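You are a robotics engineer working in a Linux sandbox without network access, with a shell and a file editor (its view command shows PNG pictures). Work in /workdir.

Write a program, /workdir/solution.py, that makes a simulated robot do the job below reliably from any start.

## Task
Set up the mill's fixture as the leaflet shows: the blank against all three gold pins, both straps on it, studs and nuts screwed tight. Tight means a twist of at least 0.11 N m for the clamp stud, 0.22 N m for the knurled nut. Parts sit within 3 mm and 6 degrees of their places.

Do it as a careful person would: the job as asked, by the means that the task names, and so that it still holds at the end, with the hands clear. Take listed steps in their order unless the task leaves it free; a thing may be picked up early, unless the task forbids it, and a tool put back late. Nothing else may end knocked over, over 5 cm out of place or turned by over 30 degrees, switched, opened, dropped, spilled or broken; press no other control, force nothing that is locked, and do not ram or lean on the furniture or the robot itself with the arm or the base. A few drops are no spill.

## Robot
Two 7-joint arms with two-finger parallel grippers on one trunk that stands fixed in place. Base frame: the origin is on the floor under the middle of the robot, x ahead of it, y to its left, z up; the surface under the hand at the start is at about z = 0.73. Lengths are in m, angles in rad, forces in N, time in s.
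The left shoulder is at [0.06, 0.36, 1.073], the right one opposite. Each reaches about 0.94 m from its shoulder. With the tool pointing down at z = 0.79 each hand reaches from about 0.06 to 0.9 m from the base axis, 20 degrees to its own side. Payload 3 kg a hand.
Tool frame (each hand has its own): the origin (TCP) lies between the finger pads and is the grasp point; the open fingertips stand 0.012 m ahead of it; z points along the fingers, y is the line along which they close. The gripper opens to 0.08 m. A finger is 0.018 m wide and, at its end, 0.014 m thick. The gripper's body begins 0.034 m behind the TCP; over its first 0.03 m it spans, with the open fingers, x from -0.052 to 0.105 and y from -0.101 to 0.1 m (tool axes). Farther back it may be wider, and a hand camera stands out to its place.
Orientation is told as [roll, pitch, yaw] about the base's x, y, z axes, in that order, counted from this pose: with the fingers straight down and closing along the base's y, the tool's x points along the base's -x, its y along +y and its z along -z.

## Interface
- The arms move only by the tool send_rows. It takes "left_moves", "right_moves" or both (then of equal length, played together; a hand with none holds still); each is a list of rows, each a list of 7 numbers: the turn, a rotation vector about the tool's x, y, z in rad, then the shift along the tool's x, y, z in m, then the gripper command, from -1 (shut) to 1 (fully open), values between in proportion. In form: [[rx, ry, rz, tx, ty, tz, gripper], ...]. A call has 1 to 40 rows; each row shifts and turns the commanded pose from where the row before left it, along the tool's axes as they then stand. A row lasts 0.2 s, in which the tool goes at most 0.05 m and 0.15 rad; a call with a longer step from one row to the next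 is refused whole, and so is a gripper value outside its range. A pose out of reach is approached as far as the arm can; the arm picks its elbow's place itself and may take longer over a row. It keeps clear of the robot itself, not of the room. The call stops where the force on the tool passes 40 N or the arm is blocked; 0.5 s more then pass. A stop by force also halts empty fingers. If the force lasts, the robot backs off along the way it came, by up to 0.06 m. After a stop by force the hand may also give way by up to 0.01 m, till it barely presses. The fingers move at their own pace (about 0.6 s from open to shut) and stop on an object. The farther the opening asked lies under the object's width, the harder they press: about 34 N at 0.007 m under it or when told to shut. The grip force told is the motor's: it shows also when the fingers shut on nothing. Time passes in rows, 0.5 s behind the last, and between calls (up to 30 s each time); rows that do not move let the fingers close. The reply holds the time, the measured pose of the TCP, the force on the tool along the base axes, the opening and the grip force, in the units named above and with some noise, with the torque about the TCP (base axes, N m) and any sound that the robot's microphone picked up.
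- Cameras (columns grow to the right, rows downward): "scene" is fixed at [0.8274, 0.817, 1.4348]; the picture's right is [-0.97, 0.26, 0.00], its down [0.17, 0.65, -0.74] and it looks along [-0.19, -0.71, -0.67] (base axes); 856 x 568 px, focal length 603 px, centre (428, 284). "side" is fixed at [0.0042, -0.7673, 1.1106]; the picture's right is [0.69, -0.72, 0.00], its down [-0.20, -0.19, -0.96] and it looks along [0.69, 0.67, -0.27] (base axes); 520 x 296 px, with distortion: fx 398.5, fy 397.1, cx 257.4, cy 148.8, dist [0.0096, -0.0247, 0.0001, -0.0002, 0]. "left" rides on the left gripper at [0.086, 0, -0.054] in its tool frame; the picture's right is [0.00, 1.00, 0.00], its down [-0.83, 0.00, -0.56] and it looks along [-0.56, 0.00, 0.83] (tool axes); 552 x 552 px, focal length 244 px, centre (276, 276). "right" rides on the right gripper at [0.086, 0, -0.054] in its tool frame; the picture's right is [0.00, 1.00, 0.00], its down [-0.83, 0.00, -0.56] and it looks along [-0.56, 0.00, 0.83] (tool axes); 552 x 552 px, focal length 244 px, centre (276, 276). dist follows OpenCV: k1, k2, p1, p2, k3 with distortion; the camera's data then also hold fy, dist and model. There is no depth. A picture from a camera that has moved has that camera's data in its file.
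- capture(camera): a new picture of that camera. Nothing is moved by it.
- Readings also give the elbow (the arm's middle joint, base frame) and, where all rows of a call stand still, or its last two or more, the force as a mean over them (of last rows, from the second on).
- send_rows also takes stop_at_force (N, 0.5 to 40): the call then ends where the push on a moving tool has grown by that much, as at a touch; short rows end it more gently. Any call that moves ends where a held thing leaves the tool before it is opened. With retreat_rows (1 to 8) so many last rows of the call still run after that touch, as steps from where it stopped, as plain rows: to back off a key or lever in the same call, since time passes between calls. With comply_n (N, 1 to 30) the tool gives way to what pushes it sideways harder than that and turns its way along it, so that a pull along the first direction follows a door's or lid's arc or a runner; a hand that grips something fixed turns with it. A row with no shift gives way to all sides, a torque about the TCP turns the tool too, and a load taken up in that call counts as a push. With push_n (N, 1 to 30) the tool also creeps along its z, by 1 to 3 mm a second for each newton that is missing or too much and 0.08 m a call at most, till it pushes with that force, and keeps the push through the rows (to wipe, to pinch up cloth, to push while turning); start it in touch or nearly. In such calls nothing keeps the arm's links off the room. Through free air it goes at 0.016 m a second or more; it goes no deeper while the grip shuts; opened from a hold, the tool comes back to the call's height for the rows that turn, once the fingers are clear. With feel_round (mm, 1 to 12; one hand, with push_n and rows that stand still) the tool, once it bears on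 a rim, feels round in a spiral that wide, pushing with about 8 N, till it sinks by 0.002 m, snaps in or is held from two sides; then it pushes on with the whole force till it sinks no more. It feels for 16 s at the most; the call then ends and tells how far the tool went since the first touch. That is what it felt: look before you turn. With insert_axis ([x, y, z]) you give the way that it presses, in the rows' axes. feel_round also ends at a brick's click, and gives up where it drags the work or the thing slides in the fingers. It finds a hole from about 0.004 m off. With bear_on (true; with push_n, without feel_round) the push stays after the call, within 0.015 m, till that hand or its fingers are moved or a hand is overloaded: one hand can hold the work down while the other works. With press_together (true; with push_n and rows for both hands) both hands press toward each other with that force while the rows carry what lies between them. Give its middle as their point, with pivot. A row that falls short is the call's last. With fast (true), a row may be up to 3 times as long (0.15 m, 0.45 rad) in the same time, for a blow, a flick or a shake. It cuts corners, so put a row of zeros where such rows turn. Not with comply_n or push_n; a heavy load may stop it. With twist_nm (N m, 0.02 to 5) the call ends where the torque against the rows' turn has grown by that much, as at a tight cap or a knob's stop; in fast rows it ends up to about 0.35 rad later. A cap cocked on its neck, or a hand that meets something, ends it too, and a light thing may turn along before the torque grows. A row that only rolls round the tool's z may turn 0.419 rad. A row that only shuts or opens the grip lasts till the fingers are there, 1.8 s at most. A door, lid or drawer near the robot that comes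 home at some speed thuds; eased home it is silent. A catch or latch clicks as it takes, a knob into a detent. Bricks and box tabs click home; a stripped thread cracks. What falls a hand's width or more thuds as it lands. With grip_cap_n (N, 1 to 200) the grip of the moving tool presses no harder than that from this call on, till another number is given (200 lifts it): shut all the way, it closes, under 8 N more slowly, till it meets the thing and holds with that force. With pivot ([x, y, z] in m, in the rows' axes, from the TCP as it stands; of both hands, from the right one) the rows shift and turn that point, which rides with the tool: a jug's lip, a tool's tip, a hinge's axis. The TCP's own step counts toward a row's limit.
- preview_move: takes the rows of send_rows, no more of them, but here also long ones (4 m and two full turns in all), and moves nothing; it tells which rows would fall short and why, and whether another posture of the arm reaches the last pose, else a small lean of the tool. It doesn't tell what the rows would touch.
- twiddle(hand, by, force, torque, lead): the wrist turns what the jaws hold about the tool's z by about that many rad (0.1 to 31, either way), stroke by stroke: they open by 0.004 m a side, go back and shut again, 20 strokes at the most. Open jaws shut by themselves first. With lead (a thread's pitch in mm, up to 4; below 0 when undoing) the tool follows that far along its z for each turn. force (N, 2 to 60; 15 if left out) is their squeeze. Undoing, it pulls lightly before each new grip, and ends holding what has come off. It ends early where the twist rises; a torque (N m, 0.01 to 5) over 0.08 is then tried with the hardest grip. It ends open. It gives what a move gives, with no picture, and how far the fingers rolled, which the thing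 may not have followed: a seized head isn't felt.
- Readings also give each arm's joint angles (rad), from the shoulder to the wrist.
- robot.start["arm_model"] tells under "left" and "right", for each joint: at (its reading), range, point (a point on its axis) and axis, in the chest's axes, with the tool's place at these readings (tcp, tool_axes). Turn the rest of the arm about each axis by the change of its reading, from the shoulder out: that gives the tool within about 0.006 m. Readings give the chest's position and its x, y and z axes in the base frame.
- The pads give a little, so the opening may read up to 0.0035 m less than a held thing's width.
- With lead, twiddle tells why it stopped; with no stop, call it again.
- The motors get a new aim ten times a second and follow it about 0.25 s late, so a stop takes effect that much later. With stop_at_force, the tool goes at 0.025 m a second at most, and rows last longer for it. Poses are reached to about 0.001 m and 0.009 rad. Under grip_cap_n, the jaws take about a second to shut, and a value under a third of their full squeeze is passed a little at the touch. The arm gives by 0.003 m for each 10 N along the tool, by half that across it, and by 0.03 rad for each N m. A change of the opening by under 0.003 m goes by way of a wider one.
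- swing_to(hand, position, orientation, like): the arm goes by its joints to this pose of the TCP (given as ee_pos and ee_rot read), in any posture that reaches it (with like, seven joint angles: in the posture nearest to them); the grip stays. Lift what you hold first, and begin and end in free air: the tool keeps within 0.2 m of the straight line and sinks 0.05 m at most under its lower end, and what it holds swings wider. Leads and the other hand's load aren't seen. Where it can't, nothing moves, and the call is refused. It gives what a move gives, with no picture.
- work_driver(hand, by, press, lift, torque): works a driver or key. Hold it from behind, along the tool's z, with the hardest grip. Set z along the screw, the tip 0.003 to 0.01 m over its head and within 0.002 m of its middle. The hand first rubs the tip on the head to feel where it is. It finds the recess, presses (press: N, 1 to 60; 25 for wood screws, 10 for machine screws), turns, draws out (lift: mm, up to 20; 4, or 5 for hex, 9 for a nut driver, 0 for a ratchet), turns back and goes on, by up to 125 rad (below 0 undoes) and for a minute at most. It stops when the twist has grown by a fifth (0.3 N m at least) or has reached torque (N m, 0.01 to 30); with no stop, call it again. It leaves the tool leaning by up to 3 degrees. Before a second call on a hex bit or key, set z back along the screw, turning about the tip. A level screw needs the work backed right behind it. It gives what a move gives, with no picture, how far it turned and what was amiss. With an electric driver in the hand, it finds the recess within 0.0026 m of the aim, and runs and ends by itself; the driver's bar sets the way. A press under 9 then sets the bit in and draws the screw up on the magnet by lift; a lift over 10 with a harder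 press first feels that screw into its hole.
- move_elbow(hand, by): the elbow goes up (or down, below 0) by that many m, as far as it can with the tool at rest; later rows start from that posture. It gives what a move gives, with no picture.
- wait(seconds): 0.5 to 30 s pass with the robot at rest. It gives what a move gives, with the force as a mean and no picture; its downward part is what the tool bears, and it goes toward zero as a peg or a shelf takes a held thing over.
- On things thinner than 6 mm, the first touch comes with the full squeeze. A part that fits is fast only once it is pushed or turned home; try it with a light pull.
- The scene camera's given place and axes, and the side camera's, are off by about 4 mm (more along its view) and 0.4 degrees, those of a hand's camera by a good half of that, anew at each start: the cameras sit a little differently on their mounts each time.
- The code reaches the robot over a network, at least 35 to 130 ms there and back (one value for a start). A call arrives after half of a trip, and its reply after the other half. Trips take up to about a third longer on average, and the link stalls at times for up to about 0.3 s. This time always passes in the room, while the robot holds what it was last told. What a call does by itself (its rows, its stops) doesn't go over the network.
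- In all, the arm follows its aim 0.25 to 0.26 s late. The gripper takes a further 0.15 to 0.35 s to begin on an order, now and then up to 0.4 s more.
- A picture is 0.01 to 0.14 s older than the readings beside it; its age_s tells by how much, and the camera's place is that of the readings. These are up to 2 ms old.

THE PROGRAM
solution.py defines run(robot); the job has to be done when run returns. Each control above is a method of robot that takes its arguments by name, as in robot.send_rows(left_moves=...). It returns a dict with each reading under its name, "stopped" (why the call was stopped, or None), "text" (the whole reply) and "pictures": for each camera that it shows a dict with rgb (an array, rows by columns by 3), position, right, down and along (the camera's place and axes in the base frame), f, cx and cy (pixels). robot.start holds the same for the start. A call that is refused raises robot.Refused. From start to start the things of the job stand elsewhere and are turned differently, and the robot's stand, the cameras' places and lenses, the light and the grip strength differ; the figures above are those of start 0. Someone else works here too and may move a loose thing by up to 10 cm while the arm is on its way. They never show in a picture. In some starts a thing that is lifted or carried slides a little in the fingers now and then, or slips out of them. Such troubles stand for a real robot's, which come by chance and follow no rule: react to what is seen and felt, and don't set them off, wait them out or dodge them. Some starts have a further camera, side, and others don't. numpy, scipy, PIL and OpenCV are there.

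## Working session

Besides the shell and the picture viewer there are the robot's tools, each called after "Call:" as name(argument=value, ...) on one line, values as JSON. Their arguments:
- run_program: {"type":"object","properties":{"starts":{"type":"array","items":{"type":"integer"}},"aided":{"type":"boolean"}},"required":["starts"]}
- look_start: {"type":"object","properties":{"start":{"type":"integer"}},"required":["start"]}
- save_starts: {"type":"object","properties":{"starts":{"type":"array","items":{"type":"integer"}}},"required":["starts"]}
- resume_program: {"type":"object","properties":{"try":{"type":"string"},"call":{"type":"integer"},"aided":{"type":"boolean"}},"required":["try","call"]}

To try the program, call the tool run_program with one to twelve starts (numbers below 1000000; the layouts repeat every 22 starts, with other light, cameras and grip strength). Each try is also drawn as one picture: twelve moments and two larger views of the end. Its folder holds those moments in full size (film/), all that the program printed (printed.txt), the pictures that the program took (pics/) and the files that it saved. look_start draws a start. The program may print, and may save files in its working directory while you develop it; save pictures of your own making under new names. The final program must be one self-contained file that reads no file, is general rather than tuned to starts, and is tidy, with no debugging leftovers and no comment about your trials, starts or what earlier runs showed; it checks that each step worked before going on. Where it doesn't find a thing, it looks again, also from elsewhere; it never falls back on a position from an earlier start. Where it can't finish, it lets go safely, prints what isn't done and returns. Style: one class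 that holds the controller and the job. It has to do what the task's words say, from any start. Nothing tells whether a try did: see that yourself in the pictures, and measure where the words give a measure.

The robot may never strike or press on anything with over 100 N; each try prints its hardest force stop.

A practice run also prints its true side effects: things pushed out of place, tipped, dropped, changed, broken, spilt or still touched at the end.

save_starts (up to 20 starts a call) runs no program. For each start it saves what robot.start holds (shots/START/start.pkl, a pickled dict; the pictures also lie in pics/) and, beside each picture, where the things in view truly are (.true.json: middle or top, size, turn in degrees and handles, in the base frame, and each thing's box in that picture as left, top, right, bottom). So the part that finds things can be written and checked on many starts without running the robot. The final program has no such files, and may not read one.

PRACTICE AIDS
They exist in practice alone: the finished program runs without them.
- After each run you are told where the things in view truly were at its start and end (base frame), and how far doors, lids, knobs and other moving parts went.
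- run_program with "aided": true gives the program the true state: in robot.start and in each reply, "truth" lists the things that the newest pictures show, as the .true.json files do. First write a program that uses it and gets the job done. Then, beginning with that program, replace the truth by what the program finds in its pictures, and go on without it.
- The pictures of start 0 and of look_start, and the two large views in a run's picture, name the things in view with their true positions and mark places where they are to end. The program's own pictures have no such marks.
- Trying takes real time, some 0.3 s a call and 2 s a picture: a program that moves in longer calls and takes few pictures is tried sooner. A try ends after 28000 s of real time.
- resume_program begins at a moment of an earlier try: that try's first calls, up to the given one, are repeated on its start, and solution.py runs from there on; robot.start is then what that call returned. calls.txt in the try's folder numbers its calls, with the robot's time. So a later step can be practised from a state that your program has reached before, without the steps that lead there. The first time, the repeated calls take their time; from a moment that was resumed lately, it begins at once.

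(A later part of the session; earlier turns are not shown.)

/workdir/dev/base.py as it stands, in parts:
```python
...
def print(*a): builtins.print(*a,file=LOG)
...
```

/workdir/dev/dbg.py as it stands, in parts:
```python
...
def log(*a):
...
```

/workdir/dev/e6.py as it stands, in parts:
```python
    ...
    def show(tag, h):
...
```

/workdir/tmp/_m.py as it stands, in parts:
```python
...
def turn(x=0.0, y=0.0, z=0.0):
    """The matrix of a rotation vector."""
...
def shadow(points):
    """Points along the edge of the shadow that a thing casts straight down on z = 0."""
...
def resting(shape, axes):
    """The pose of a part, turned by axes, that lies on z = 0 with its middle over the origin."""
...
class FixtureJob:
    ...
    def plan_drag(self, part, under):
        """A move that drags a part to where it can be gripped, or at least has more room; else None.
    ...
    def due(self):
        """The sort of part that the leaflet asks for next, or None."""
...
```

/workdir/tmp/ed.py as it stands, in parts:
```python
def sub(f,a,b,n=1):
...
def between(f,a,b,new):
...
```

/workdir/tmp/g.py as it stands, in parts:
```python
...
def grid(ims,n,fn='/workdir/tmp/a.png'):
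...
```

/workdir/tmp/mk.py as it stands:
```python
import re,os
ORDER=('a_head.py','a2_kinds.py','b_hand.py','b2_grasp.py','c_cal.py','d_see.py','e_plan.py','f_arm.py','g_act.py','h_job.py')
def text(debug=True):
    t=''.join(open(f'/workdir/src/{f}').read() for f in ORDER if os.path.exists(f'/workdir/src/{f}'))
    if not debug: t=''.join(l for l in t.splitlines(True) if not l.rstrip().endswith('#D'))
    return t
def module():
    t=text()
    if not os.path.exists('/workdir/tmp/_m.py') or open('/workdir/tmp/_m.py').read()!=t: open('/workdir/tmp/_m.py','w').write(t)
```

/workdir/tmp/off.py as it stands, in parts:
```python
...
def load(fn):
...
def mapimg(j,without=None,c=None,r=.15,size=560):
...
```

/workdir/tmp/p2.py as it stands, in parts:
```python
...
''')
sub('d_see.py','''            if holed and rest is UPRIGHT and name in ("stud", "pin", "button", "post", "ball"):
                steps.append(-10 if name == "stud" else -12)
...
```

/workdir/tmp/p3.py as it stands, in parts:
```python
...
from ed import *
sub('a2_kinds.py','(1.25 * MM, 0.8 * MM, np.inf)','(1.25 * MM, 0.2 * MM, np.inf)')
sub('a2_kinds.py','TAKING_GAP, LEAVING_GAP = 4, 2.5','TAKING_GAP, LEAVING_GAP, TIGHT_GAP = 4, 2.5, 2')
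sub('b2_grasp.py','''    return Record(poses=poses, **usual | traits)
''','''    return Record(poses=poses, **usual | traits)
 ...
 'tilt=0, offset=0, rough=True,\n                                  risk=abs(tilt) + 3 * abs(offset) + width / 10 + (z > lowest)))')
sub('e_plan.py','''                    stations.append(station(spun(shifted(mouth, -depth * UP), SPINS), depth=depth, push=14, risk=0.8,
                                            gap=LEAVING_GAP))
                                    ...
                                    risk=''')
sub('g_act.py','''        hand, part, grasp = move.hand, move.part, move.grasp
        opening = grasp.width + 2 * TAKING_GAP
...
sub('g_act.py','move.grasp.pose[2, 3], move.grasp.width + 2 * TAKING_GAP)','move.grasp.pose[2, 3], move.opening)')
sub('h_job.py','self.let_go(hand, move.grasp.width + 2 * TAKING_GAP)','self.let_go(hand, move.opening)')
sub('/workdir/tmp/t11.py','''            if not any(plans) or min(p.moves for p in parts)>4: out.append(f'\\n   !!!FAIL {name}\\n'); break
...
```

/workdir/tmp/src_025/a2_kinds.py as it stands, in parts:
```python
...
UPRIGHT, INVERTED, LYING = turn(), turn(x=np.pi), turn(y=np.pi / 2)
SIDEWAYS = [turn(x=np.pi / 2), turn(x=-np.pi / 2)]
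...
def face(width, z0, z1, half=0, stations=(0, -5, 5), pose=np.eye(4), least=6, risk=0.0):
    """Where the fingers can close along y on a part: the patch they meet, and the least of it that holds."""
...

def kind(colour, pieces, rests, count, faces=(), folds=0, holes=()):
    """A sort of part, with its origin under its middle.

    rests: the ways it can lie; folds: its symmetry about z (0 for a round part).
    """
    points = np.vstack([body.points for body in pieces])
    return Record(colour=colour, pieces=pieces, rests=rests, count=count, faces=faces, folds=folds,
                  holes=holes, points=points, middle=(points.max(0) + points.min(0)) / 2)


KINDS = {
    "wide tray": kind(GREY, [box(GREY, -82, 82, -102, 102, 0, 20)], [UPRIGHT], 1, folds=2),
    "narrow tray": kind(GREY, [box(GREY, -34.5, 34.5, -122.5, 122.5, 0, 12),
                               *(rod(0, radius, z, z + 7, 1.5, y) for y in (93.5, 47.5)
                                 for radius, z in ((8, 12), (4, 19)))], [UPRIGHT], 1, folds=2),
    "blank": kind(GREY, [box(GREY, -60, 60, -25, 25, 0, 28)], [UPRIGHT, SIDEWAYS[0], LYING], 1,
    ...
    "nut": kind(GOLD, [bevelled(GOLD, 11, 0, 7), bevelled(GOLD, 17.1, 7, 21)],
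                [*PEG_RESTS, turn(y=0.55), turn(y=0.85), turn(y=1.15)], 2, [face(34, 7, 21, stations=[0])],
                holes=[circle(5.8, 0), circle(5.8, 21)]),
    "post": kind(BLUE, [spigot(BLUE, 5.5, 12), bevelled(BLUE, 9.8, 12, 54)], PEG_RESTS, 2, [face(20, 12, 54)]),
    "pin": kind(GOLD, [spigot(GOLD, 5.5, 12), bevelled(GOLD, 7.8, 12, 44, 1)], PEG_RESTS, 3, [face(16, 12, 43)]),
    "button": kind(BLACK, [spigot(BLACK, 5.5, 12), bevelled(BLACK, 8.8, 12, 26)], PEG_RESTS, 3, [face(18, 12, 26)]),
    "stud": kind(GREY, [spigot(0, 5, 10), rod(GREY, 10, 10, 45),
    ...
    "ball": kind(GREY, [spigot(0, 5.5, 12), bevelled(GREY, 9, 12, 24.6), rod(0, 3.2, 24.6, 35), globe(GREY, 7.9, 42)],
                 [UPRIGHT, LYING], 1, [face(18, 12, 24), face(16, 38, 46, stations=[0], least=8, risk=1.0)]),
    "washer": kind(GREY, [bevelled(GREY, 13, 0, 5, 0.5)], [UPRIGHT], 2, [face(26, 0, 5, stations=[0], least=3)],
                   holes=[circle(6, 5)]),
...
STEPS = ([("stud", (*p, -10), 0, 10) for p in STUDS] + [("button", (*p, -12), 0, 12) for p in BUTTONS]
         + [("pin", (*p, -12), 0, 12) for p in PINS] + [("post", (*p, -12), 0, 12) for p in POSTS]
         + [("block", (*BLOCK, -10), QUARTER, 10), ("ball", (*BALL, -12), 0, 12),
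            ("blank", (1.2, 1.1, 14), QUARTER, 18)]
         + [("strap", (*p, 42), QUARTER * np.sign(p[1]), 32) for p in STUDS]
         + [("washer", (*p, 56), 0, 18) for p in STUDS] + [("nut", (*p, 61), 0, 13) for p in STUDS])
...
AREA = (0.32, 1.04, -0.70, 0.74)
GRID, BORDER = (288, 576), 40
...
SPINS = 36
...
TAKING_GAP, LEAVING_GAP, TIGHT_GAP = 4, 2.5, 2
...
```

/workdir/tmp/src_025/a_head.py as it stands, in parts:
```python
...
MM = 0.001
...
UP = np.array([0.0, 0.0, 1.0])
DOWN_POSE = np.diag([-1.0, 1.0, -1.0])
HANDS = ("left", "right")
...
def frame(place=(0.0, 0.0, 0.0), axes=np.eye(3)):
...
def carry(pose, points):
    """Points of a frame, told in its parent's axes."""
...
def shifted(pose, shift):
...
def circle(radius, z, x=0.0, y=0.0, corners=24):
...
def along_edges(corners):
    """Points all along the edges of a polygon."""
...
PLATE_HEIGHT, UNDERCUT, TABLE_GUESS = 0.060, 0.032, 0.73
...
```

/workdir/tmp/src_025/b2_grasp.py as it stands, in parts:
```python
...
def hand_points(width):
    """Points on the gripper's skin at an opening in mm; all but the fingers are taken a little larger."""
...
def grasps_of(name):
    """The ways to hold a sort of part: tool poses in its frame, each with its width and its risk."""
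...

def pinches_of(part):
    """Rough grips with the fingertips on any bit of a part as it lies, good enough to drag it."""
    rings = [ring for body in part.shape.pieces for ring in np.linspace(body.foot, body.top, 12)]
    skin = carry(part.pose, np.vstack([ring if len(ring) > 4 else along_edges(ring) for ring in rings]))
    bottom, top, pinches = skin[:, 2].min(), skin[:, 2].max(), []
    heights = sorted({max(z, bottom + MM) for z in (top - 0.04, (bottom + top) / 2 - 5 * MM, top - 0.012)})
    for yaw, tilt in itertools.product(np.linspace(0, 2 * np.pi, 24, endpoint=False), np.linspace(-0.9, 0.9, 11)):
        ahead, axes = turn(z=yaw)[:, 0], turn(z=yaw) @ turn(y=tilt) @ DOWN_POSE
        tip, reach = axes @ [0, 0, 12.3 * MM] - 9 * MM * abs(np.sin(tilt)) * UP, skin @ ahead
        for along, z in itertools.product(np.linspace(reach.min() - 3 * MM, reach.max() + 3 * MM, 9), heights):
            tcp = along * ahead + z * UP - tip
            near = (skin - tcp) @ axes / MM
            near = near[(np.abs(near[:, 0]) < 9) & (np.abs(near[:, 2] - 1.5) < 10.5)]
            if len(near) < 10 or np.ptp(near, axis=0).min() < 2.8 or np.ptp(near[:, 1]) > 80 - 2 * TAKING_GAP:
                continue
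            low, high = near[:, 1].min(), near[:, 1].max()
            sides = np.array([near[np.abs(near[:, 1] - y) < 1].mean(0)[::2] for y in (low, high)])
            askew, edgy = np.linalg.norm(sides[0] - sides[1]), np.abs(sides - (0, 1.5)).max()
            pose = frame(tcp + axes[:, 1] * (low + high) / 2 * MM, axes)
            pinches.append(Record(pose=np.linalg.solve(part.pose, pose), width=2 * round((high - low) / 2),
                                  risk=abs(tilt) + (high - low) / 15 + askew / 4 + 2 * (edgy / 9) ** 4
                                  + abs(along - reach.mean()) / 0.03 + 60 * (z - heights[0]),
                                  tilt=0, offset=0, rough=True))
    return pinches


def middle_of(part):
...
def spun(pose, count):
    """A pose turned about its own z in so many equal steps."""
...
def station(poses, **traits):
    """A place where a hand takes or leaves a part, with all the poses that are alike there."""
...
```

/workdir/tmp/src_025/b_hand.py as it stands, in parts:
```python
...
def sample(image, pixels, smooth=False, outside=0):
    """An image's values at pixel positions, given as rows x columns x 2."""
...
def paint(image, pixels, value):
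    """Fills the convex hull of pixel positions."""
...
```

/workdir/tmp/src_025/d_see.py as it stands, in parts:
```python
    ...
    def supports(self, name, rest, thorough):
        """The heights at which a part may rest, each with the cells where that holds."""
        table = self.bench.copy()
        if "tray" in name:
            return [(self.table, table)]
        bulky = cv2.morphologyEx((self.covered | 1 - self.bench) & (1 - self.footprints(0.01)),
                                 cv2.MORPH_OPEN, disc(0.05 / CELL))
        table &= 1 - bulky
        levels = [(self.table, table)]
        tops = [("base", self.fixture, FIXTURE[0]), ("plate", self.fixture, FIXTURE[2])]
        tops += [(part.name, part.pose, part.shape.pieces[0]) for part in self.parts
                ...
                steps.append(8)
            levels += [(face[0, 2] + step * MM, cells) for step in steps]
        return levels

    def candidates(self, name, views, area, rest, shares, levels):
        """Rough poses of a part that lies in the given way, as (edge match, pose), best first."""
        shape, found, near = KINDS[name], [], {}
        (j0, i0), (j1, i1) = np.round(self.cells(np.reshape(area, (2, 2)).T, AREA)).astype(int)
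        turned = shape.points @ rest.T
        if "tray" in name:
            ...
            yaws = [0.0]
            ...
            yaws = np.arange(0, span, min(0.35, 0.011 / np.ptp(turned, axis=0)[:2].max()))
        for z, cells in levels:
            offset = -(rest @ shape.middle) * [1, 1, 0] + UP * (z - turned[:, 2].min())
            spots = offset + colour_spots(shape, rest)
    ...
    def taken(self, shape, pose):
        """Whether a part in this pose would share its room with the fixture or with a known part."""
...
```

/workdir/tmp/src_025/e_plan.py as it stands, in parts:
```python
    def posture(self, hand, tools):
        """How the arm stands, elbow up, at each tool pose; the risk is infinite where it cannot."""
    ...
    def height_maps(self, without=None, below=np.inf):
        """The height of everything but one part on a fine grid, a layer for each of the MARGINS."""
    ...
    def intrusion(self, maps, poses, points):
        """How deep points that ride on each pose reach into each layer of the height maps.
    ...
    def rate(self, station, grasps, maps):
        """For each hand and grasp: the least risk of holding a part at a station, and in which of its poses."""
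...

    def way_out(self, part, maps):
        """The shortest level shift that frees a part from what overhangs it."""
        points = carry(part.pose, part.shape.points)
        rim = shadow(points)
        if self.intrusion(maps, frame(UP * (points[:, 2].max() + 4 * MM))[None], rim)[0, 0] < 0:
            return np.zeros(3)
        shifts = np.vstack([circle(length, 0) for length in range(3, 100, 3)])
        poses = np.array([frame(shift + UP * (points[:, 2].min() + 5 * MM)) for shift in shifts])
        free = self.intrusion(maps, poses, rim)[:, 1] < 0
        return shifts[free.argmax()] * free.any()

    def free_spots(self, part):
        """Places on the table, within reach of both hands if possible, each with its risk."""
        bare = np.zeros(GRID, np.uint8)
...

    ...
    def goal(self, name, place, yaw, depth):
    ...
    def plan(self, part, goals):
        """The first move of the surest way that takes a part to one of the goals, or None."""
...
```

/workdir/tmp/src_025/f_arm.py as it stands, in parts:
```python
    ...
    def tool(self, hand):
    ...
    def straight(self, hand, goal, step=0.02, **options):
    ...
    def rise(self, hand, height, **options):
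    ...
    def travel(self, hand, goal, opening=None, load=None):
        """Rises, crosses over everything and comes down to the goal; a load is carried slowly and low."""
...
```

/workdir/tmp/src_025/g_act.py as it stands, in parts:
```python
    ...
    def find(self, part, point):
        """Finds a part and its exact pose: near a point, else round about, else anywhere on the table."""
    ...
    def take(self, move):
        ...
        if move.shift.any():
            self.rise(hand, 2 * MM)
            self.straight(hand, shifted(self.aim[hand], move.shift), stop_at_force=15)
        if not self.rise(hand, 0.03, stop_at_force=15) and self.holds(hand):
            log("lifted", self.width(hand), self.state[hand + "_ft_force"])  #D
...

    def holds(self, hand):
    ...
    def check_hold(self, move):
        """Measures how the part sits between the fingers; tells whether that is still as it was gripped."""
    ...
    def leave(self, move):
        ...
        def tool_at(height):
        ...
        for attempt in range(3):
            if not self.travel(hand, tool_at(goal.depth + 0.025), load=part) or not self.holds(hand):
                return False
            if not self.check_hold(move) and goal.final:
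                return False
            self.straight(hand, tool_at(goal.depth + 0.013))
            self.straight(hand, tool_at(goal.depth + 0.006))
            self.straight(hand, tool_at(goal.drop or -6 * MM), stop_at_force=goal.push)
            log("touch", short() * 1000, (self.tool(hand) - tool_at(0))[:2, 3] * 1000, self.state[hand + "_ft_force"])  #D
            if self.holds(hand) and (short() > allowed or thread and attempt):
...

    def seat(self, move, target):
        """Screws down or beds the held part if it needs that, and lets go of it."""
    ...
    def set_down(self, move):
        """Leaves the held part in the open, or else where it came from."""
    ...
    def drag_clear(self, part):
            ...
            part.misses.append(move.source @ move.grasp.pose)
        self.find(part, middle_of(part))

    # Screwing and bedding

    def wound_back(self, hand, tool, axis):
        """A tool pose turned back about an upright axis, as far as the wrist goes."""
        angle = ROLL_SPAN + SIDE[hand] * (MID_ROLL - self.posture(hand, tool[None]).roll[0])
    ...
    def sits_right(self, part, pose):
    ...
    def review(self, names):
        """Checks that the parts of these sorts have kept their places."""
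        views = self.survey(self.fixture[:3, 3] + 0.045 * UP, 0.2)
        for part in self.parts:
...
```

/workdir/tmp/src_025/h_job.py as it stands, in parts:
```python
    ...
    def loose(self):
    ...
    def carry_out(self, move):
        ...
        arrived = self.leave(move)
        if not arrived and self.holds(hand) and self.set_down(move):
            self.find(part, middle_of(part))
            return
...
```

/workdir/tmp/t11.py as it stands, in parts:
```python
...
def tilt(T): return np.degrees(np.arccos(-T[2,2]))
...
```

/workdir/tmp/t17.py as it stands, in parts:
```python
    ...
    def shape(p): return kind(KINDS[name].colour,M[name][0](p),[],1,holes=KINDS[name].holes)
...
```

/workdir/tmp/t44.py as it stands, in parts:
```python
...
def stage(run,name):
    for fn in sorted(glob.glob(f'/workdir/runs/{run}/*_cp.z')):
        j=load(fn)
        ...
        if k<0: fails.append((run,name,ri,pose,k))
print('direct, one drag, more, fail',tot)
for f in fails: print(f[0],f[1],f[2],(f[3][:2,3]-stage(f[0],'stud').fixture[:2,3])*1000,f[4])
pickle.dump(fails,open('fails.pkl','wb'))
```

View /workdir/tmp/a.png

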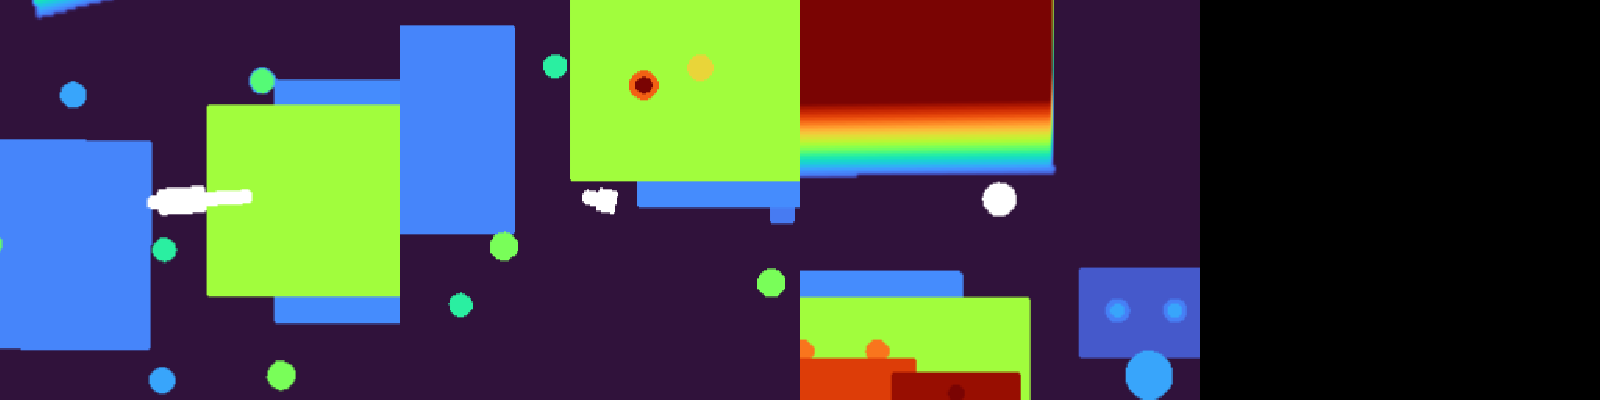

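```bash
cd /workdir/tmp; export OMP_NUM_THREADS=1 OPENBLAS_NUM_THREADS=1; cat > e.py <<'EOF'
from ed import *
# end-to-end grasps
sub('a2_kinds.py','''def kind(colour,''','''def ends(length, radius):
    """The face for a grip from end to end, by which a lying round part can be moved."""
    return face(length, -radius, radius, stations=[0], pose=frame(length / 2 * MM * UP, SIDEWAYS[0]), risk=1.5)


def kind(colour,''')
sub('a2_kinds.py','''2, [face(34, 7, 21, stations=[0])],
                holes=[circle(5.8, 0), circle(5.8, 21)]),''','''2,
                [face(34, 7, 21, stations=[0]), ends(21, 11)], holes=[circle(5.8, 0), circle(5.8, 21)]),''')
sub('a2_kinds.py','''PEG_RESTS, 2, [face(20, 12, 54)]),''','''PEG_RESTS, 2,
                 [face(20, 12, 54), ends(54, 3.5)]),''')
sub('a2_kinds.py','''PEG_RESTS, 3, [face(16, 12, 43)]),''','''PEG_RESTS, 3,
                [face(16, 12, 43), ends(44, 3.5)]),''')
sub('a2_kinds.py','''PEG_RESTS, 3, [face(18, 12, 26)]),''','''PEG_RESTS, 3,
                   [face(18, 12, 26), ends(26, 3.5)]),''')
sub('a2_kinds.py','''[UPRIGHT, LYING], 1, [face(18, 12, 24), face(16, 38, 46, stations=[0], least=8, risk=1.0)]),''',
'''[UPRIGHT, LYING], 1,
                 [face(18, 12, 24), face(16, 38, 46, stations=[0], least=8, risk=1.0), ends(50, 3.5)]),''')
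# skin
sub('b2_grasp.py','''def pinches_of(part):
    """Rough grips with the fingertips on any bit of a part as it lies, good enough to drag it."""
    rings = [ring for body in part.shape.pieces for ring in np.linspace(body.foot, body.top, 12)]
    skin = carry(part.pose, np.vstack([ring if len(ring) > 4 else along_edges(ring) for ring in rings]))
''','''def skin_of(part):
    """Points all over a part as it lies."""
    rings = [ring for body in part.shape.pieces for ring in np.linspace(body.foot, body.top, 12)]
    return carry(part.pose, np.vstack([ring if len(ring) > 4 else along_edges(ring) for ring in rings]))


def pinches_of(part):
    """Rough grips with the fingertips on any bit of a part as it lies, good enough to drag it."""
    skin = skin_of(part)
''')
between('e_plan.py','    def way_out(','    def free_spots(','''    def way_out(self, part, maps):
        """The shortest shift, a little up and then level, that frees a part from what overhangs it."""
        skin = skin_of(part)
        covered = sample(maps, 2 * self.cells(skin[None], AREA))[0, :, 0] > skin[:, 2].max() + 4 * MM
        if not covered.any():
            return np.zeros(3)
        spare = max((self.table + UNDERCUT - skin[covered, 2].max()) / MM, 2)
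        shifts = np.vstack([circle(length, lift) for length in range(3, 100, 3) for lift in (2, 8, 14) if lift <= spare])
        shifts = shifts[np.argsort(np.linalg.norm(shifts * [1, 1, 4], axis=1))]
        free = self.intrusion(maps, np.array([frame(shift + 3 * MM * UP) for shift in shifts]), skin)[:, 1] < 0
        return shifts[free.argmax()] * free.any()

''')
sub('g_act.py','''            self.rise(hand, 2 * MM)
            self.straight(hand, shifted(self.aim[hand], move.shift), stop_at_force=15)
''','''            self.rise(hand, move.shift[2], stop_at_force=15)
            self.straight(hand, shifted(self.aim[hand], move.shift * [1, 1, 0]), stop_at_force=15)
''')
# guarded set-down
sub('g_act.py','''            if not self.travel(hand, tool_at(goal.depth + 0.025), load=part) or not self.holds(hand):
                return False
            if not self.check_hold(move) and goal.final:
                return False
            self.straight(hand, tool_at(goal.depth + 0.013))
            self.straight(hand, tool_at(goal.depth + 0.006))
            self.straight(hand, tool_at(goal.drop or -6 * MM), stop_at_force=goal.push)
''','''            if not self.travel(hand, tool_at(goal.depth + 0.025 if goal.depth else 0.04), load=part):
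                return False
            if not self.holds(hand) or not self.check_hold(move) and goal.final:
                return False
            for height in (goal.depth + 0.013, goal.depth + 0.006, goal.drop or -6 * MM):
                if self.straight(hand, tool_at(height), stop_at_force=goal.push):
                    break
            if not goal.depth and self.meets_something(move, target):
                return False
''')
sub('g_act.py','''    def seat(self, move, target):''','''    def meets_something(self, move, target):
        """Whether a part that is being set down has stopped well short of its rest; the spot is then noted as taken."""
        hand, points = move.hand, move.part.shape.points
        lowest = carry(self.tool(hand) @ move.part.held, points)[:, 2].min()
        if lowest - carry(target, points)[:, 2].min() < move.goal.drop + 6 * MM:
            return False
        log("OCCUPIED", lowest * 1000)  #D
        paint(self.clutter, self.cells(target[:3, 3] + circle(50, 0), AREA), self.table + MM)
        self.rise(hand, 0.02)
        return True

    def seat(self, move, target):''')
sub('g_act.py','''        if not arrived and self.holds(hand) and self.set_down(move):
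''','''        if not arrived and any(self.holds(hand) and self.set_down(move) for _ in range(3)):
''') if False else None
sub('h_job.py','''        if not arrived and self.holds(hand) and self.set_down(move):
''','''        if not arrived and any(self.holds(hand) and self.set_down(move) for _ in range(3)):
''')
# review and confirm
sub('g_act.py','''                self.find(part, middle_of(part))
            else:
                part.pose, part.inspected = seen, True
''','''                self.find(part, middle_of(part))
                if self.sits_right(part, part.pose):
                    return
            else:
                part.pose, part.inspected = seen, True
''')
sub('g_act.py','''        """Checks that the parts of these sorts have kept their places."""
''','''        """Checks that the parts of these sorts have kept their places, unless a dropped blank hides them."""
        if any(part.name == "blank" and part.origin is not None and middle_of(part)[2] > self.fixture[2, 3]
               for part in self.loose()):
            return
''')
# stacked parts
sub('d_see.py','''            levels += [(face[0, 2] + step * MM, cells) for step in steps]
        return levels
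''','''            levels += [(face[0, 2] + step * MM, cells) for step in steps]
        for part in self.parts if thorough else []:
            if part.name in ("nut", "washer", "block") and part.pose is not None:
                points, cells = carry(part.pose, part.shape.points), np.zeros(GRID, np.uint8)
                paint(cells, self.cells(points, AREA), 1)
                levels.append((points[:, 2].max(), cells))
        return levels
''')
sub('d_see.py','''        for z, cells in levels:
            offset =''','''        for z, cells in (level for level in levels if level[1][i0:i1, j0:j1].any()):
            offset =''')
EOF
python e.py && cat > t60.py <<'EOF'
from rp import *
for f in sorted(glob.glob('case_*.pkl')):
    R,i=pickle.load(open(f,'rb')); j=load(sorted(glob.glob(R+'*_cp.z'))[-1]); p=j.parts[i]; p.misses=[]; t=time.time()
    goals=[j.goal(*s) for s in STEPS if s[0]==p.name]
    m=j.plan(p,goals); print(f,show(m),m and m.shift*1000,j.way_out(p,j.height_maps(p))*1000,'%.0fs'%(time.time()-t))
print({n:len(grasps_of(n)) for n in KINDS})
EOF
python t60.py
```

```text
case_025_start57.pkl None None [64.95 37.5   2.  ] 3sTraceback (most recent call last):
  File "/workdir/tmp/t60.py", line 5, in <module>
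    m=j.plan(p,goals); print(f,show(m),m and m.shift*1000,j.way_out(p,j.height_maps(p))*1000,'%.0fs'%(time.time()-t))
  File "/workdir/tmp/_m.py", line 1113, in plan
    return self.plan_with(part, goals, TAKING_GAP) or self.plan_with(part, goals, TIGHT_GAP)
           ~~~~~~~~~~~~~~^^^^^^^^^^^^^^^^^^^^^^^^^
  File "/workdir/tmp/_m.py", line 1122, in plan_with
    grasps = [grasp for grasp in grasps_of(part.name) if grasp.risk < limit]
                                 ~~~~~~~~~^^^^^^^^^^^
  File "/workdir/tmp/_m.py", line 430, in grasps_of
    heights = np.linspace(face.z0 + min(7, span / 2), face.z1 - min(4, span / 2), 2 + span // 14)
    num = operator.index(num)
TypeError: 'float' object cannot be interpreted as an integer
```

```bash
cd /workdir/tmp; export OMP_NUM_THREADS=1 OPENBLAS_NUM_THREADS=1; cat > e.py <<'EOF'
from ed import *
old=open('/workdir/tmp/src_025/e_plan.py').read()
between('e_plan.py','    def way_out(','    def free_spots(',old[old.index('    def way_out('):old.index('    def free_spots(')])
sub('g_act.py','''            self.rise(hand, move.shift[2], stop_at_force=15)
            self.straight(hand, shifted(self.aim[hand], move.shift * [1, 1, 0]), stop_at_force=15)
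''','''            self.rise(hand, 2 * MM)
            self.straight(hand, shifted(self.aim[hand], move.shift), stop_at_force=15)
''')
import shutil; shutil.copy('/workdir/tmp/src_025/b2_grasp.py','/workdir/src/b2_grasp.py')
sub('b2_grasp.py','2 + span // 14)','2 + int(span / 14))')
EOF
python e.py && python t60.py
```

```text
case_025_start57.pkl None None [64.95 37.5   0.  ] 2s
case_025_start65.pkl None None [0. 0. 0.] 6s
case_025_start67.pkl None None [0. 0. 0.] 1s
{'wide tray': 0, 'narrow tray': 0, 'blank': 1997, 'strap': 2814, 'block': 1710, 'nut': 575, 'post': 1434, 'pin': 1184, 'button': 738, 'stud': 561, 'ball': 714, 'washer': 116}
```

```bash
cd /workdir/tmp; export OMP_NUM_THREADS=1 OPENBLAS_NUM_THREADS=1; cat > t61.py <<'EOF'
from rp import *
R,i=pickle.load(open('case_025_start65.pkl','rb')); j=load(sorted(glob.glob(R+'*_cp.z'))[-1]); p=j.parts[i]; p.misses=[]
print(p.pose[:3,2], np.linalg.solve(j.fixture,p.pose)[:3,3]*1000)
maps=j.height_maps(p); G=[g for g in grasps_of('button') if g.width==26]; print(len(G),[ (round(g.risk,2)) for g in G if g.tilt==0])
for gap in (4,2,1):
    r,t=j.rate(station(spun(p.pose,SPINS),gap=gap),G,maps); print(gap,r.min(1))
for g in [g for g in G if g.tilt==0]:
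  for k,pose in enumerate(spun(p.pose,SPINS)):
    T=pose@g.pose
    if T[2,2]<-.45:
        pts=carry(T,hand_points(30)); d=sample(maps,2*j.cells(pts[None],AREA))[0,:,0]-pts[:,2]
        print(g.pose[:3,3]*1000,'tilt %.0f'%tilt(T),T[:3,2],'deep %.1f'%(d.max()*1000),hand_points(30)[d.argmax()]*1000,[float(j.posture(h,T[None]).risk[0].round(1)) for h in HANDS])
EOF
python t61.py | head -50
```

```text
[-0.18 -0.98 -0.  ] [-89.18 141.06 -51.22]
93 [np.float64(1.5), np.float64(1.54), np.float64(1.57)]
4 [inf inf]
2 [inf inf]
1 [ inf 1.68]
[ 0.  0. 13.] tilt 53 [-0.79  0.14 -0.6 ] deep 176.0 [ 97.  18. -46.] [0.1, inf]
[ 0.  0. 13.] tilt 43 [-0.68  0.12 -0.73] deep 158.8 [ 97.  18. -46.] [0.1, inf]
[ 0.  0. 13.] tilt 33 [-0.54  0.1  -0.83] deep 135.6 [ 88.  18. -46.] [0.1, inf]
[ 0.  0. 13.] tilt 23 [-0.39  0.07 -0.92] deep 118.3 [ 88.  18. -46.] [0.1, inf]
[ 0.  0. 13.] tilt 13 [-0.23  0.04 -0.97] deep 101.2 [ 88.  18. -46.] [0.1, inf]
[ 0.  0. 13.] tilt 3 [-0.06  0.01 -1.  ] deep 85.4 [ 97.  18. -46.] [0.2, inf]
[ 0.  0. 13.] tilt 7 [ 0.11 -0.02 -0.99] deep 68.7 [ 97.  18. -46.] [inf, inf]
[ 0.  0. 13.] tilt 17 [ 0.28 -0.05 -0.96] deep 60.4 [  9. -22.  12.] [inf, 0.4]
[ 0.  0. 13.] tilt 27 [ 0.44 -0.08 -0.89] deep 58.1 [  9. -15.  12.] [inf, 0.1]
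[ 0.  0. 13.] tilt 37 [ 0.59 -0.1  -0.8 ] deep 55.7 [  9. -15.  12.] [inf, 0.0]
[ 0.  0. 13.] tilt 47 [ 0.71 -0.13 -0.69] deep 53.1 [  9. -15.  12.] [inf, 0.2]
[ 0.  0. 13.] tilt 57 [ 0.82 -0.15 -0.55] deep 55.5 [  3. -22.  12.] [inf, 0.3]
[ 0. -4. 13.] tilt 53 [-0.79  0.14 -0.6 ] deep 173.6 [ 97.  18. -46.] [0.1, inf]
[ 0. -4. 13.] tilt 43 [-0.68  0.12 -0.73] deep 149.7 [ 88.  18. -46.] [0.1, inf]
[ 0. -4. 13.] tilt 33 [-0.54  0.1  -0.83] deep 132.3 [ 88.  18. -46.] [0.1, inf]
[ 0. -4. 13.] tilt 23 [-0.39  0.07 -0.92] deep 114.6 [ 88.  18. -46.] [0.1, inf]
[ 0. -4. 13.] tilt 13 [-0.23  0.04 -0.97] deep 97.3 [ 88.  18. -46.] [0.1, inf]
[ 0. -4. 13.] tilt 3 [-0.06  0.01 -1.  ] deep 81.4 [ 97.  18. -46.] [0.2, inf]
[ 0. -4. 13.] tilt 7 [ 0.11 -0.02 -0.99] deep 64.7 [ 97.  18. -46.] [inf, inf]
[ 0. -4. 13.] tilt 17 [ 0.28 -0.05 -0.96] deep 56.5 [  9. -22.  12.] [inf, 0.3]
[ 0. -4. 13.] tilt 27 [ 0.44 -0.08 -0.89] deep 54.6 [  9. -22.  12.] [inf, 0.0]
[ 0. -4. 13.] tilt 37 [ 0.59 -0.1  -0.8 ] deep 52.5 [  9. -22.  12.] [inf, 0.0]
[ 0. -4. 13.] tilt 47 [ 0.71 -0.13 -0.69] deep 50.4 [  9. -22.  12.] [inf, 0.2]
[ 0. -4. 13.] tilt 57 [ 0.82 -0.15 -0.55] deep 48.3 [  9. -22.  12.] [inf, 0.3]
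[ 0. -7. 13.] tilt 53 [-0.79  0.14 -0.6 ] deep 171.8 [ 97.  18. -46.] [0.1, inf]
[ 0. -7. 13.] tilt 43 [-0.68  0.12 -0.73] deep 147.5 [ 88.  18. -46.] [0.1, inf]
[ 0. -7. 13.] tilt 33 [-0.54  0.1  -0.83] deep 129.8 [ 88.  18. -46.] [0.1, inf]
[ 0. -7. 13.] tilt 23 [-0.39  0.07 -0.92] deep 111.9 [ 88.  18. -46.] [0.1, inf]
[ 0. -7. 13.] tilt 13 [-0.23  0.04 -0.97] deep 94.4 [ 88.  18. -46.] [0.1, inf]
[ 0. -7. 13.] tilt 3 [-0.06  0.01 -1.  ] deep 78.4 [ 97.  18. -46.] [0.2, inf]
[ 0. -7. 13.] tilt 7 [ 0.11 -0.02 -0.99] deep 53.2 [102.  18. -54.] [inf, inf]
[ 0. -7. 13.] tilt 17 [ 0.28 -0.05 -0.96] deep 14.7 [ 9. 29. 12.] [inf, 0.3]
[ 0. -7. 13.] tilt 27 [ 0.44 -0.08 -0.89] deep 12.9 [ 9. 29. 12.] [inf, 0.0]
[ 0. -7. 13.] tilt 37 [ 0.59 -0.1  -0.8 ] deep 26.6 [-21.   -71.16 -32.  ] [inf, 0.0]
[ 0. -7. 13.] tilt 47 [ 0.71 -0.13 -0.69] deep 33.8 [-21.   -71.16 -32.  ] [inf, 0.2]
[ 0. -7. 13.] tilt 57 [ 0.82 -0.15 -0.55] deep 41.4 [-21.   -60.21 -32.  ] [inf, 0.3]
```

```bash
cd /workdir/runs; ls -d 02[0-3]* | tr '\n' ' '; echo; for d in 020* 021* 022* 023*; do [ -f $d/log.txt ] && echo "$d $(grep -E 'LOST|SLID|TROUBLE|DONE|DRAG' $d/log.txt | awk '{ if ($5=="held") printf "slid-%s ",$6; else printf "%s-%s ",$5,$6 }')"; done | cut -c1-170
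```

```text
020_start0 021_start0 021_start1 021_start18 021_start2 021_start21 021_start3 021_start6 021_start7 022_start10 022_start11 022_start12 022_start13 022_start14 022_start15 022_start16 022_start17 022_start19 022_start4 022_start5 022_start8 023_start12 023_start13 023_start15 023_start18 023_start20 023_start22 023_start23 023_start24 023_start25 023_start28 023_start43 023_start7 
020_start0 
021_start0 slid-block TROUBLE-a 
021_start1 DONE- 
021_start18 LOST-pin LOST-post TROUBLE-a 
021_start2 DONE- 
021_start21 DRAG-block DRAG-block DONE- 
021_start3 DONE- 
021_start6 slid-strap LOST-nut DONE- 
021_start7 DRAG-button TROUBLE-no 
022_start10 DONE- 
022_start11 LOST-button slid-strap LOST-nut DONE- 
022_start12 LOST-button TROUBLE-row 
022_start13 LOST-block LOST-strap DONE- 
022_start14 LOST-post DRAG-post DONE- 
022_start15 LOST-button LOST-pin slid-blank TROUBLE-row 
022_start16 DRAG-blank DONE- 
022_start17 DONE- 
022_start19 DONE- 
022_start4 slid-block LOST-nut DONE- 
022_start5 DONE- 
022_start8 DONE- 
023_start12 LOST-strap LOST-strap DONE- 
023_start13 slid-pin DRAG-ball TROUBLE-no 
023_start15 DONE- 
023_start18 slid-nut slid-nut DONE- 
023_start20 DONE- 
023_start22 DRAG-block DONE- 
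023_start23 slid-stud DONE- 
023_start24 DONE- 
023_start25 LOST-nut DONE- 
023_start28 slid-stud slid-ball LOST-washer LOST-washer DRAG-washer DRAG-washer DRAG-washer DRAG-washer DRAG-washer DRAG-washer DRAG-washer DRAG-washer DRAG-washer DRAG-w
023_start43 DRAG-block DONE- 
023_start7 slid-button slid-button DONE- 
```

```bash
cd /workdir/tmp; export OMP_NUM_THREADS=1 OPENBLAS_NUM_THREADS=1; cat > t62.py <<'EOF'
from off import *
import _m
np.set_printoptions(precision=0,suppress=True)
rng=np.random.default_rng(int(sys.argv[1])); N=int(sys.argv[2])
CASES=[('ball',1),('pin',1),('button',1),('post',1),('stud',1),('nut',1)]
def stage(run,name):
    for fn in sorted(glob.glob(f'/workdir/runs/{run}/*_cp.z')):
        j=load(fn)
        if j.due()==name: return j
def graspable(j,p):
    maps=j.height_maps(p)
    return np.isfinite(j.rate(station(spun(p.pose,p.shape.folds or SPINS),gap=2,shift=j.way_out(p,maps)),grasps_of(p.name),maps)[0]).any()
def drag(j,p):
    return j.plan_drag(p,False) or j.plan_drag(p,True)
tot=np.zeros(4,int); fails=[]
for run in ('023_start22','023_start20','023_start23'):
  for name,ri in CASES:
    j=stage(run,name); p=[q for q in j.loose() if q.name==name][0]; sh=p.shape; maps=j.height_maps(p); low=j.height_maps(p,below=j.table+UNDERCUT if name!='nut' else np.inf); res=[]
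    hit=lambda m,pose:j.intrusion(m,np.eye(4)[None],shadow(carry(pose,sh.points))+(j.table+.003)*UP)[0,0]>0
    while len(res)<N:
        xy=j.fixture[:2,3]+rng.uniform([-.2,-.3],[.08,.3])
        pose=frame(np.r_[xy,j.table],turn(z=rng.uniform(0,6.3)))@resting(sh,sh.rests[ri])
        if hit(maps,pose): continue
        d=np.cross(pose[:3,2],UP)*MM; k=0
        while not hit(low,pose) and k<120: pose=shifted(pose,d); k+=1
        if k==120: continue
        if not j.bench[tuple(np.round(j.cells(pose[:3,3],AREA)[::-1]).astype(int))]: continue
        p.pose=pose; k=0; p.misses=[]
        while not graspable(j,p):
            m=drag(j,p) if k<5 else None
            if m is None: k=-1-k; break
            p.pose=shifted(p.pose,m.shift); k+=1
        res.append(k); tot[3 if k<0 else min(k,2)]+=1
        if k<0: fails.append((run,name,ri,pose,k))
print('direct, one drag, more, fail',tot)
ims=[]
for f in fails:
    j=stage(f[0],f[1]); p=[q for q in j.loose() if q.name==f[1]][0]; p.pose=f[3]; im=mapimg(j,p,middle_of(p),.1,200); cv2.putText(im,f'{len(ims)} {f[1]} {f[4]}',(2,14),0,.5,(255,255,255)); ims.append(im)
import g; g.grid(ims,8)
pickle.dump(fails,open('fails.pkl','wb'))
EOF
time python t62.py 1 8
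```

```text
direct, one drag, more, fail [83 42  0 19]
real	1m42.639s
user	1m45.272s
sys	0m3.432s
```

View /workdir/tmp/a.png

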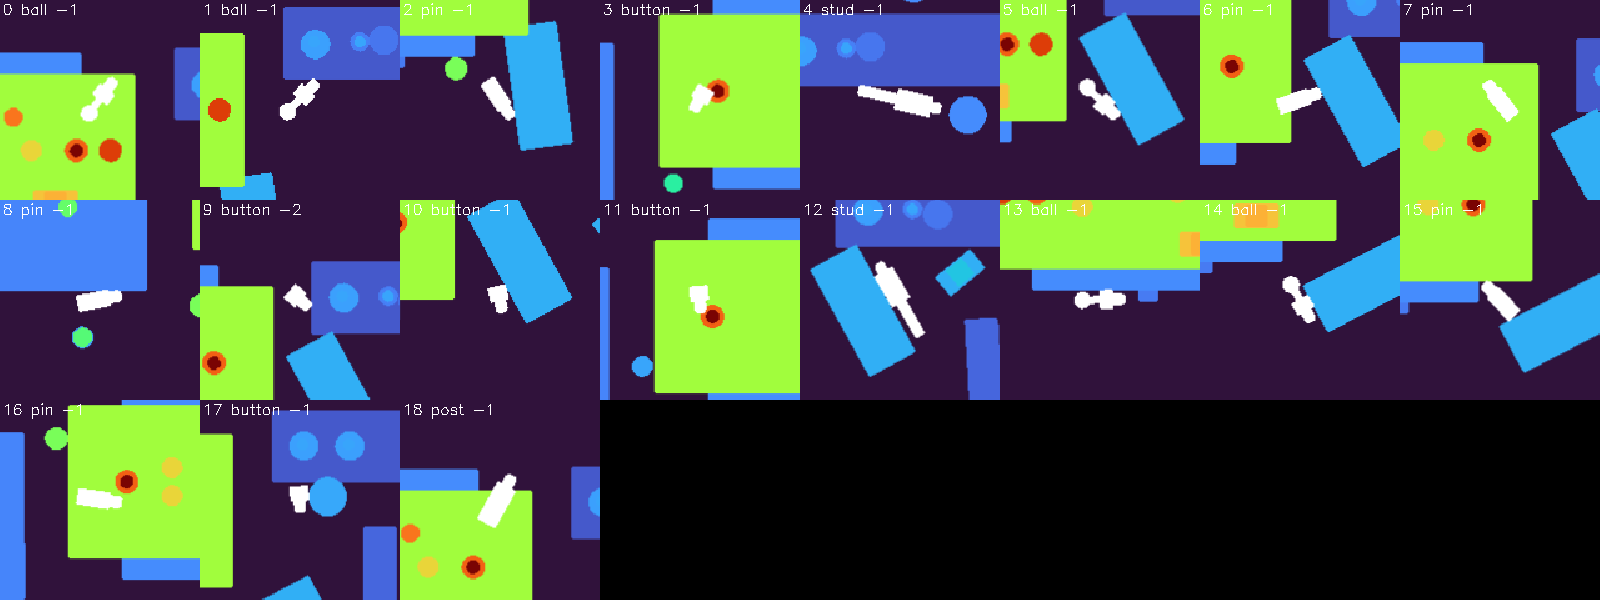

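```bash
cd /workdir/tmp; export OMP_NUM_THREADS=1 OPENBLAS_NUM_THREADS=1; cat > t63.py <<'EOF'
from off import *
np.set_printoptions(precision=0,suppress=True)
def stage(run,name):
    for fn in sorted(glob.glob(f'/workdir/runs/{run}/*_cp.z')):
        j=load(fn)
        if j.due()==name: return j
for n,(run,name,ri,pose,k) in enumerate(pickle.load(open('fails.pkl','rb'))):
    j=stage(run,name); p=[q for q in j.loose() if q.name==name][0]; p.pose=pose; p.misses=[]
    P=pinches_of(p); whole=j.height_maps(); maps=j.height_maps(p)
    T=np.array([pose@g.pose for g in P]); reach=np.isfinite(np.min([j.posture(h,T).risk for h in HANDS],0)).sum()
    out=[]
    for m in (whole,maps):
      for gap in (4,2): out.append(int(np.isfinite(j.rate(station(pose[None],gap=gap),P,m)[0].min(0)).sum()))
    print(n,name,pose[:3,3]*1000,len(P),reach,out)
EOF
python t63.py
```

```text
0 ball [ 786. -101.  739.] 6046 2898 [0, 0, 0, 0]
1 ball [ 743. -194.  739.] 6104 3420 [0, 0, 38, 44]
2 pin [ 556. -105.  738.] 6508 5025 [0, 0, 0, 0]
3 button [695. 148. 739.] 6454 4037 [0, 0, 0, 0]
4 stud [ 723. -331.  740.] 5752 3256 [0, 0, 6, 11]
5 ball [642. -73. 740.] 6112 4587 [0, 0, 0, 0]
6 pin [689. -51. 738.] 6510 4813 [0, 0, 0, 0]
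7 pin [773.  31. 738.] 6514 3455 [0, 0, 0, 0]
8 pin [593. 353. 738.] 6510 3499 [0, 0, 0, 0]
9 button [770. -58. 739.] 6456 2669 [62, 3, 78, 80]
10 button [626. -70. 739.] 6460 4978 [0, 0, 0, 0]
11 button [719. 235. 739.] 6466 3473 [0, 0, 0, 0]
12 stud [ 728. -103.  741.] 5726 3720 [0, 0, 63, 70]
13 ball [ 509. -114.  739.] 6076 4465 [0, 0, 21, 21]
14 ball [ 458. -247.  739.] 6104 4242 [0, 0, 0, 0]
15 pin [ 536. -224.  738.] 6486 4767 [0, 0, 0, 0]
16 pin [594. -21. 738.] 6508 5037 [0, 0, 0, 0]
17 button [ 613. -339.  739.] 6456 3702 [0, 0, 0, 0]
18 post [ 706. -252.  740.] 6536 4034 [5, 0, 12, 12]
```

```bash
cd /workdir/tmp; export OMP_NUM_THREADS=1 OPENBLAS_NUM_THREADS=1; cat > e.py <<'EOF'
from ed import *
between('b2_grasp.py','def pinches_of(','def middle_of(','''def pinches_of(part, roll):
    """Rough grips with the fingertips on any bit of a part as it lies, good enough to drag it.

    With roll, the hand also leans toward one of its fingers.
    """
    rings = [ring for body in part.shape.pieces for ring in np.linspace(body.foot, body.top, 12)]
    skin = carry(part.pose, np.vstack([ring if len(ring) > 4 else along_edges(ring) for ring in rings]))
    bottom, top, middle, pinches = skin[:, 2].min(), skin[:, 2].max(), middle_of(part) * [1, 1, 0], []
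    heights = sorted({max(z, bottom + MM) for z in (top - 0.04, (bottom + top) / 2 - 5 * MM, top - 0.012)})
    for yaw, tilt, lean in itertools.product(np.linspace(0, 2 * np.pi, 24, endpoint=False),
                                             np.linspace(-0.9, 0.9, 11), {roll, -roll}):
        ahead, axes = turn(z=yaw)[:, 0], turn(z=yaw) @ turn(y=tilt) @ turn(x=lean) @ DOWN_POSE
        tip, reach = axes @ [0, 0, 12.3 * MM] - np.abs(axes[2]) @ [9, 20, 0] * MM * UP, (skin - middle) @ ahead
        for along, z in itertools.product(np.linspace(reach.min() - 3 * MM, reach.max() + 3 * MM, 9), heights):
            tcp = middle + along * ahead + z * UP - tip
            near = (skin - tcp) @ axes / MM
            near = near[(np.abs(near[:, 0]) < 9) & (np.abs(near[:, 2] - 1.5) < 10.5)]
            if len(near) < 10 or np.ptp(near, axis=0).min() < 2.8 or np.ptp(near[:, 1]) > 80 - 2 * TAKING_GAP:
                continue
            low, high = near[:, 1].min(), near[:, 1].max()
            sides = np.array([near[np.abs(near[:, 1] - y) < 1].mean(0)[::2] for y in (low, high)])
            askew, edgy = np.linalg.norm(sides[0] - sides[1]), np.abs(sides - (0, 1.5)).max()
            pose = frame(tcp + axes[:, 1] * (low + high) / 2 * MM, axes)
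            pinches.append(Record(pose=np.linalg.solve(part.pose, pose), width=2 * round((high - low) / 2),
                                  risk=abs(tilt) + (high - low) / 15 + askew / 4 + 2 * (edgy / 9) ** 4
                                  + abs(along - reach.mean()) / 0.03 + 60 * (z - heights[0]),
                                  tilt=0, offset=0, rough=True))
    return pinches


''')
EOF
python e.py; cat > t63.py <<'EOF'
from off import *
np.set_printoptions(precision=0,suppress=True)
def stage(run,name):
    for fn in sorted(glob.glob(f'/workdir/runs/{run}/*_cp.z')):
        j=load(fn)
        if j.due()==name: return j
for n,(run,name,ri,pose,k) in enumerate(pickle.load(open('fails.pkl','rb'))):
    j=stage(run,name); p=[q for q in j.loose() if q.name==name][0]; p.pose=pose; p.misses=[]
    whole=j.height_maps(); maps=j.height_maps(p); out=[]
    for roll in (0,.15,.3):
      P=pinches_of(p,roll)
      out.append([int(np.isfinite(j.rate(station(pose[None],gap=gap),P,m)[0].min(0)).sum()) for m in (whole,maps) for gap in (4,3)])
    print(n,name,out)
EOF
python t63.py
```

```text
0 ball [[0, 0, 0, 0], [0, 0, 0, 0], [0, 0, 0, 0]]
1 ball [[0, 0, 38, 40], [42, 18, 203, 208], [105, 22, 407, 411]]
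2 pin [[0, 0, 0, 0], [16, 0, 40, 44], [3, 0, 86, 95]]
3 button [[0, 0, 0, 0], [0, 0, 0, 0], [0, 0, 0, 0]]
4 stud [[0, 0, 6, 7], [164, 66, 588, 609], [86, 31, 589, 605]]
5 ball [[0, 0, 0, 0], [0, 0, 26, 28], [0, 0, 23, 24]]
6 pin [[0, 0, 0, 0], [0, 0, 0, 0], [1, 0, 3, 2]]
7 pin [[0, 0, 0, 0], [0, 0, 0, 0], [0, 0, 0, 0]]
8 pin [[0, 0, 0, 0], [5, 4, 23, 22], [0, 0, 0, 0]]
9 button [[62, 23, 78, 80], [54, 13, 73, 73], [3, 2, 7, 7]]
10 button [[0, 0, 0, 0], [59, 57, 67, 71], [61, 44, 106, 110]]
11 button [[0, 0, 0, 0], [0, 0, 0, 0], [0, 0, 0, 0]]
12 stud [[0, 0, 63, 68], [6, 6, 95, 110], [12, 10, 49, 53]]
13 ball [[0, 0, 21, 21], [0, 0, 53, 67], [0, 0, 31, 35]]
14 ball [[0, 0, 0, 0], [10, 4, 18, 18], [0, 0, 36, 41]]
15 pin [[0, 0, 0, 0], [0, 0, 3, 3], [4, 0, 13, 16]]
16 pin [[0, 0, 0, 0], [0, 0, 0, 0], [0, 0, 0, 0]]
17 button [[0, 0, 0, 0], [0, 0, 24, 22], [20, 16, 44, 44]]
18 post [[5, 0, 12, 12], [1, 0, 10, 13], [1, 0, 3, 4]]
```

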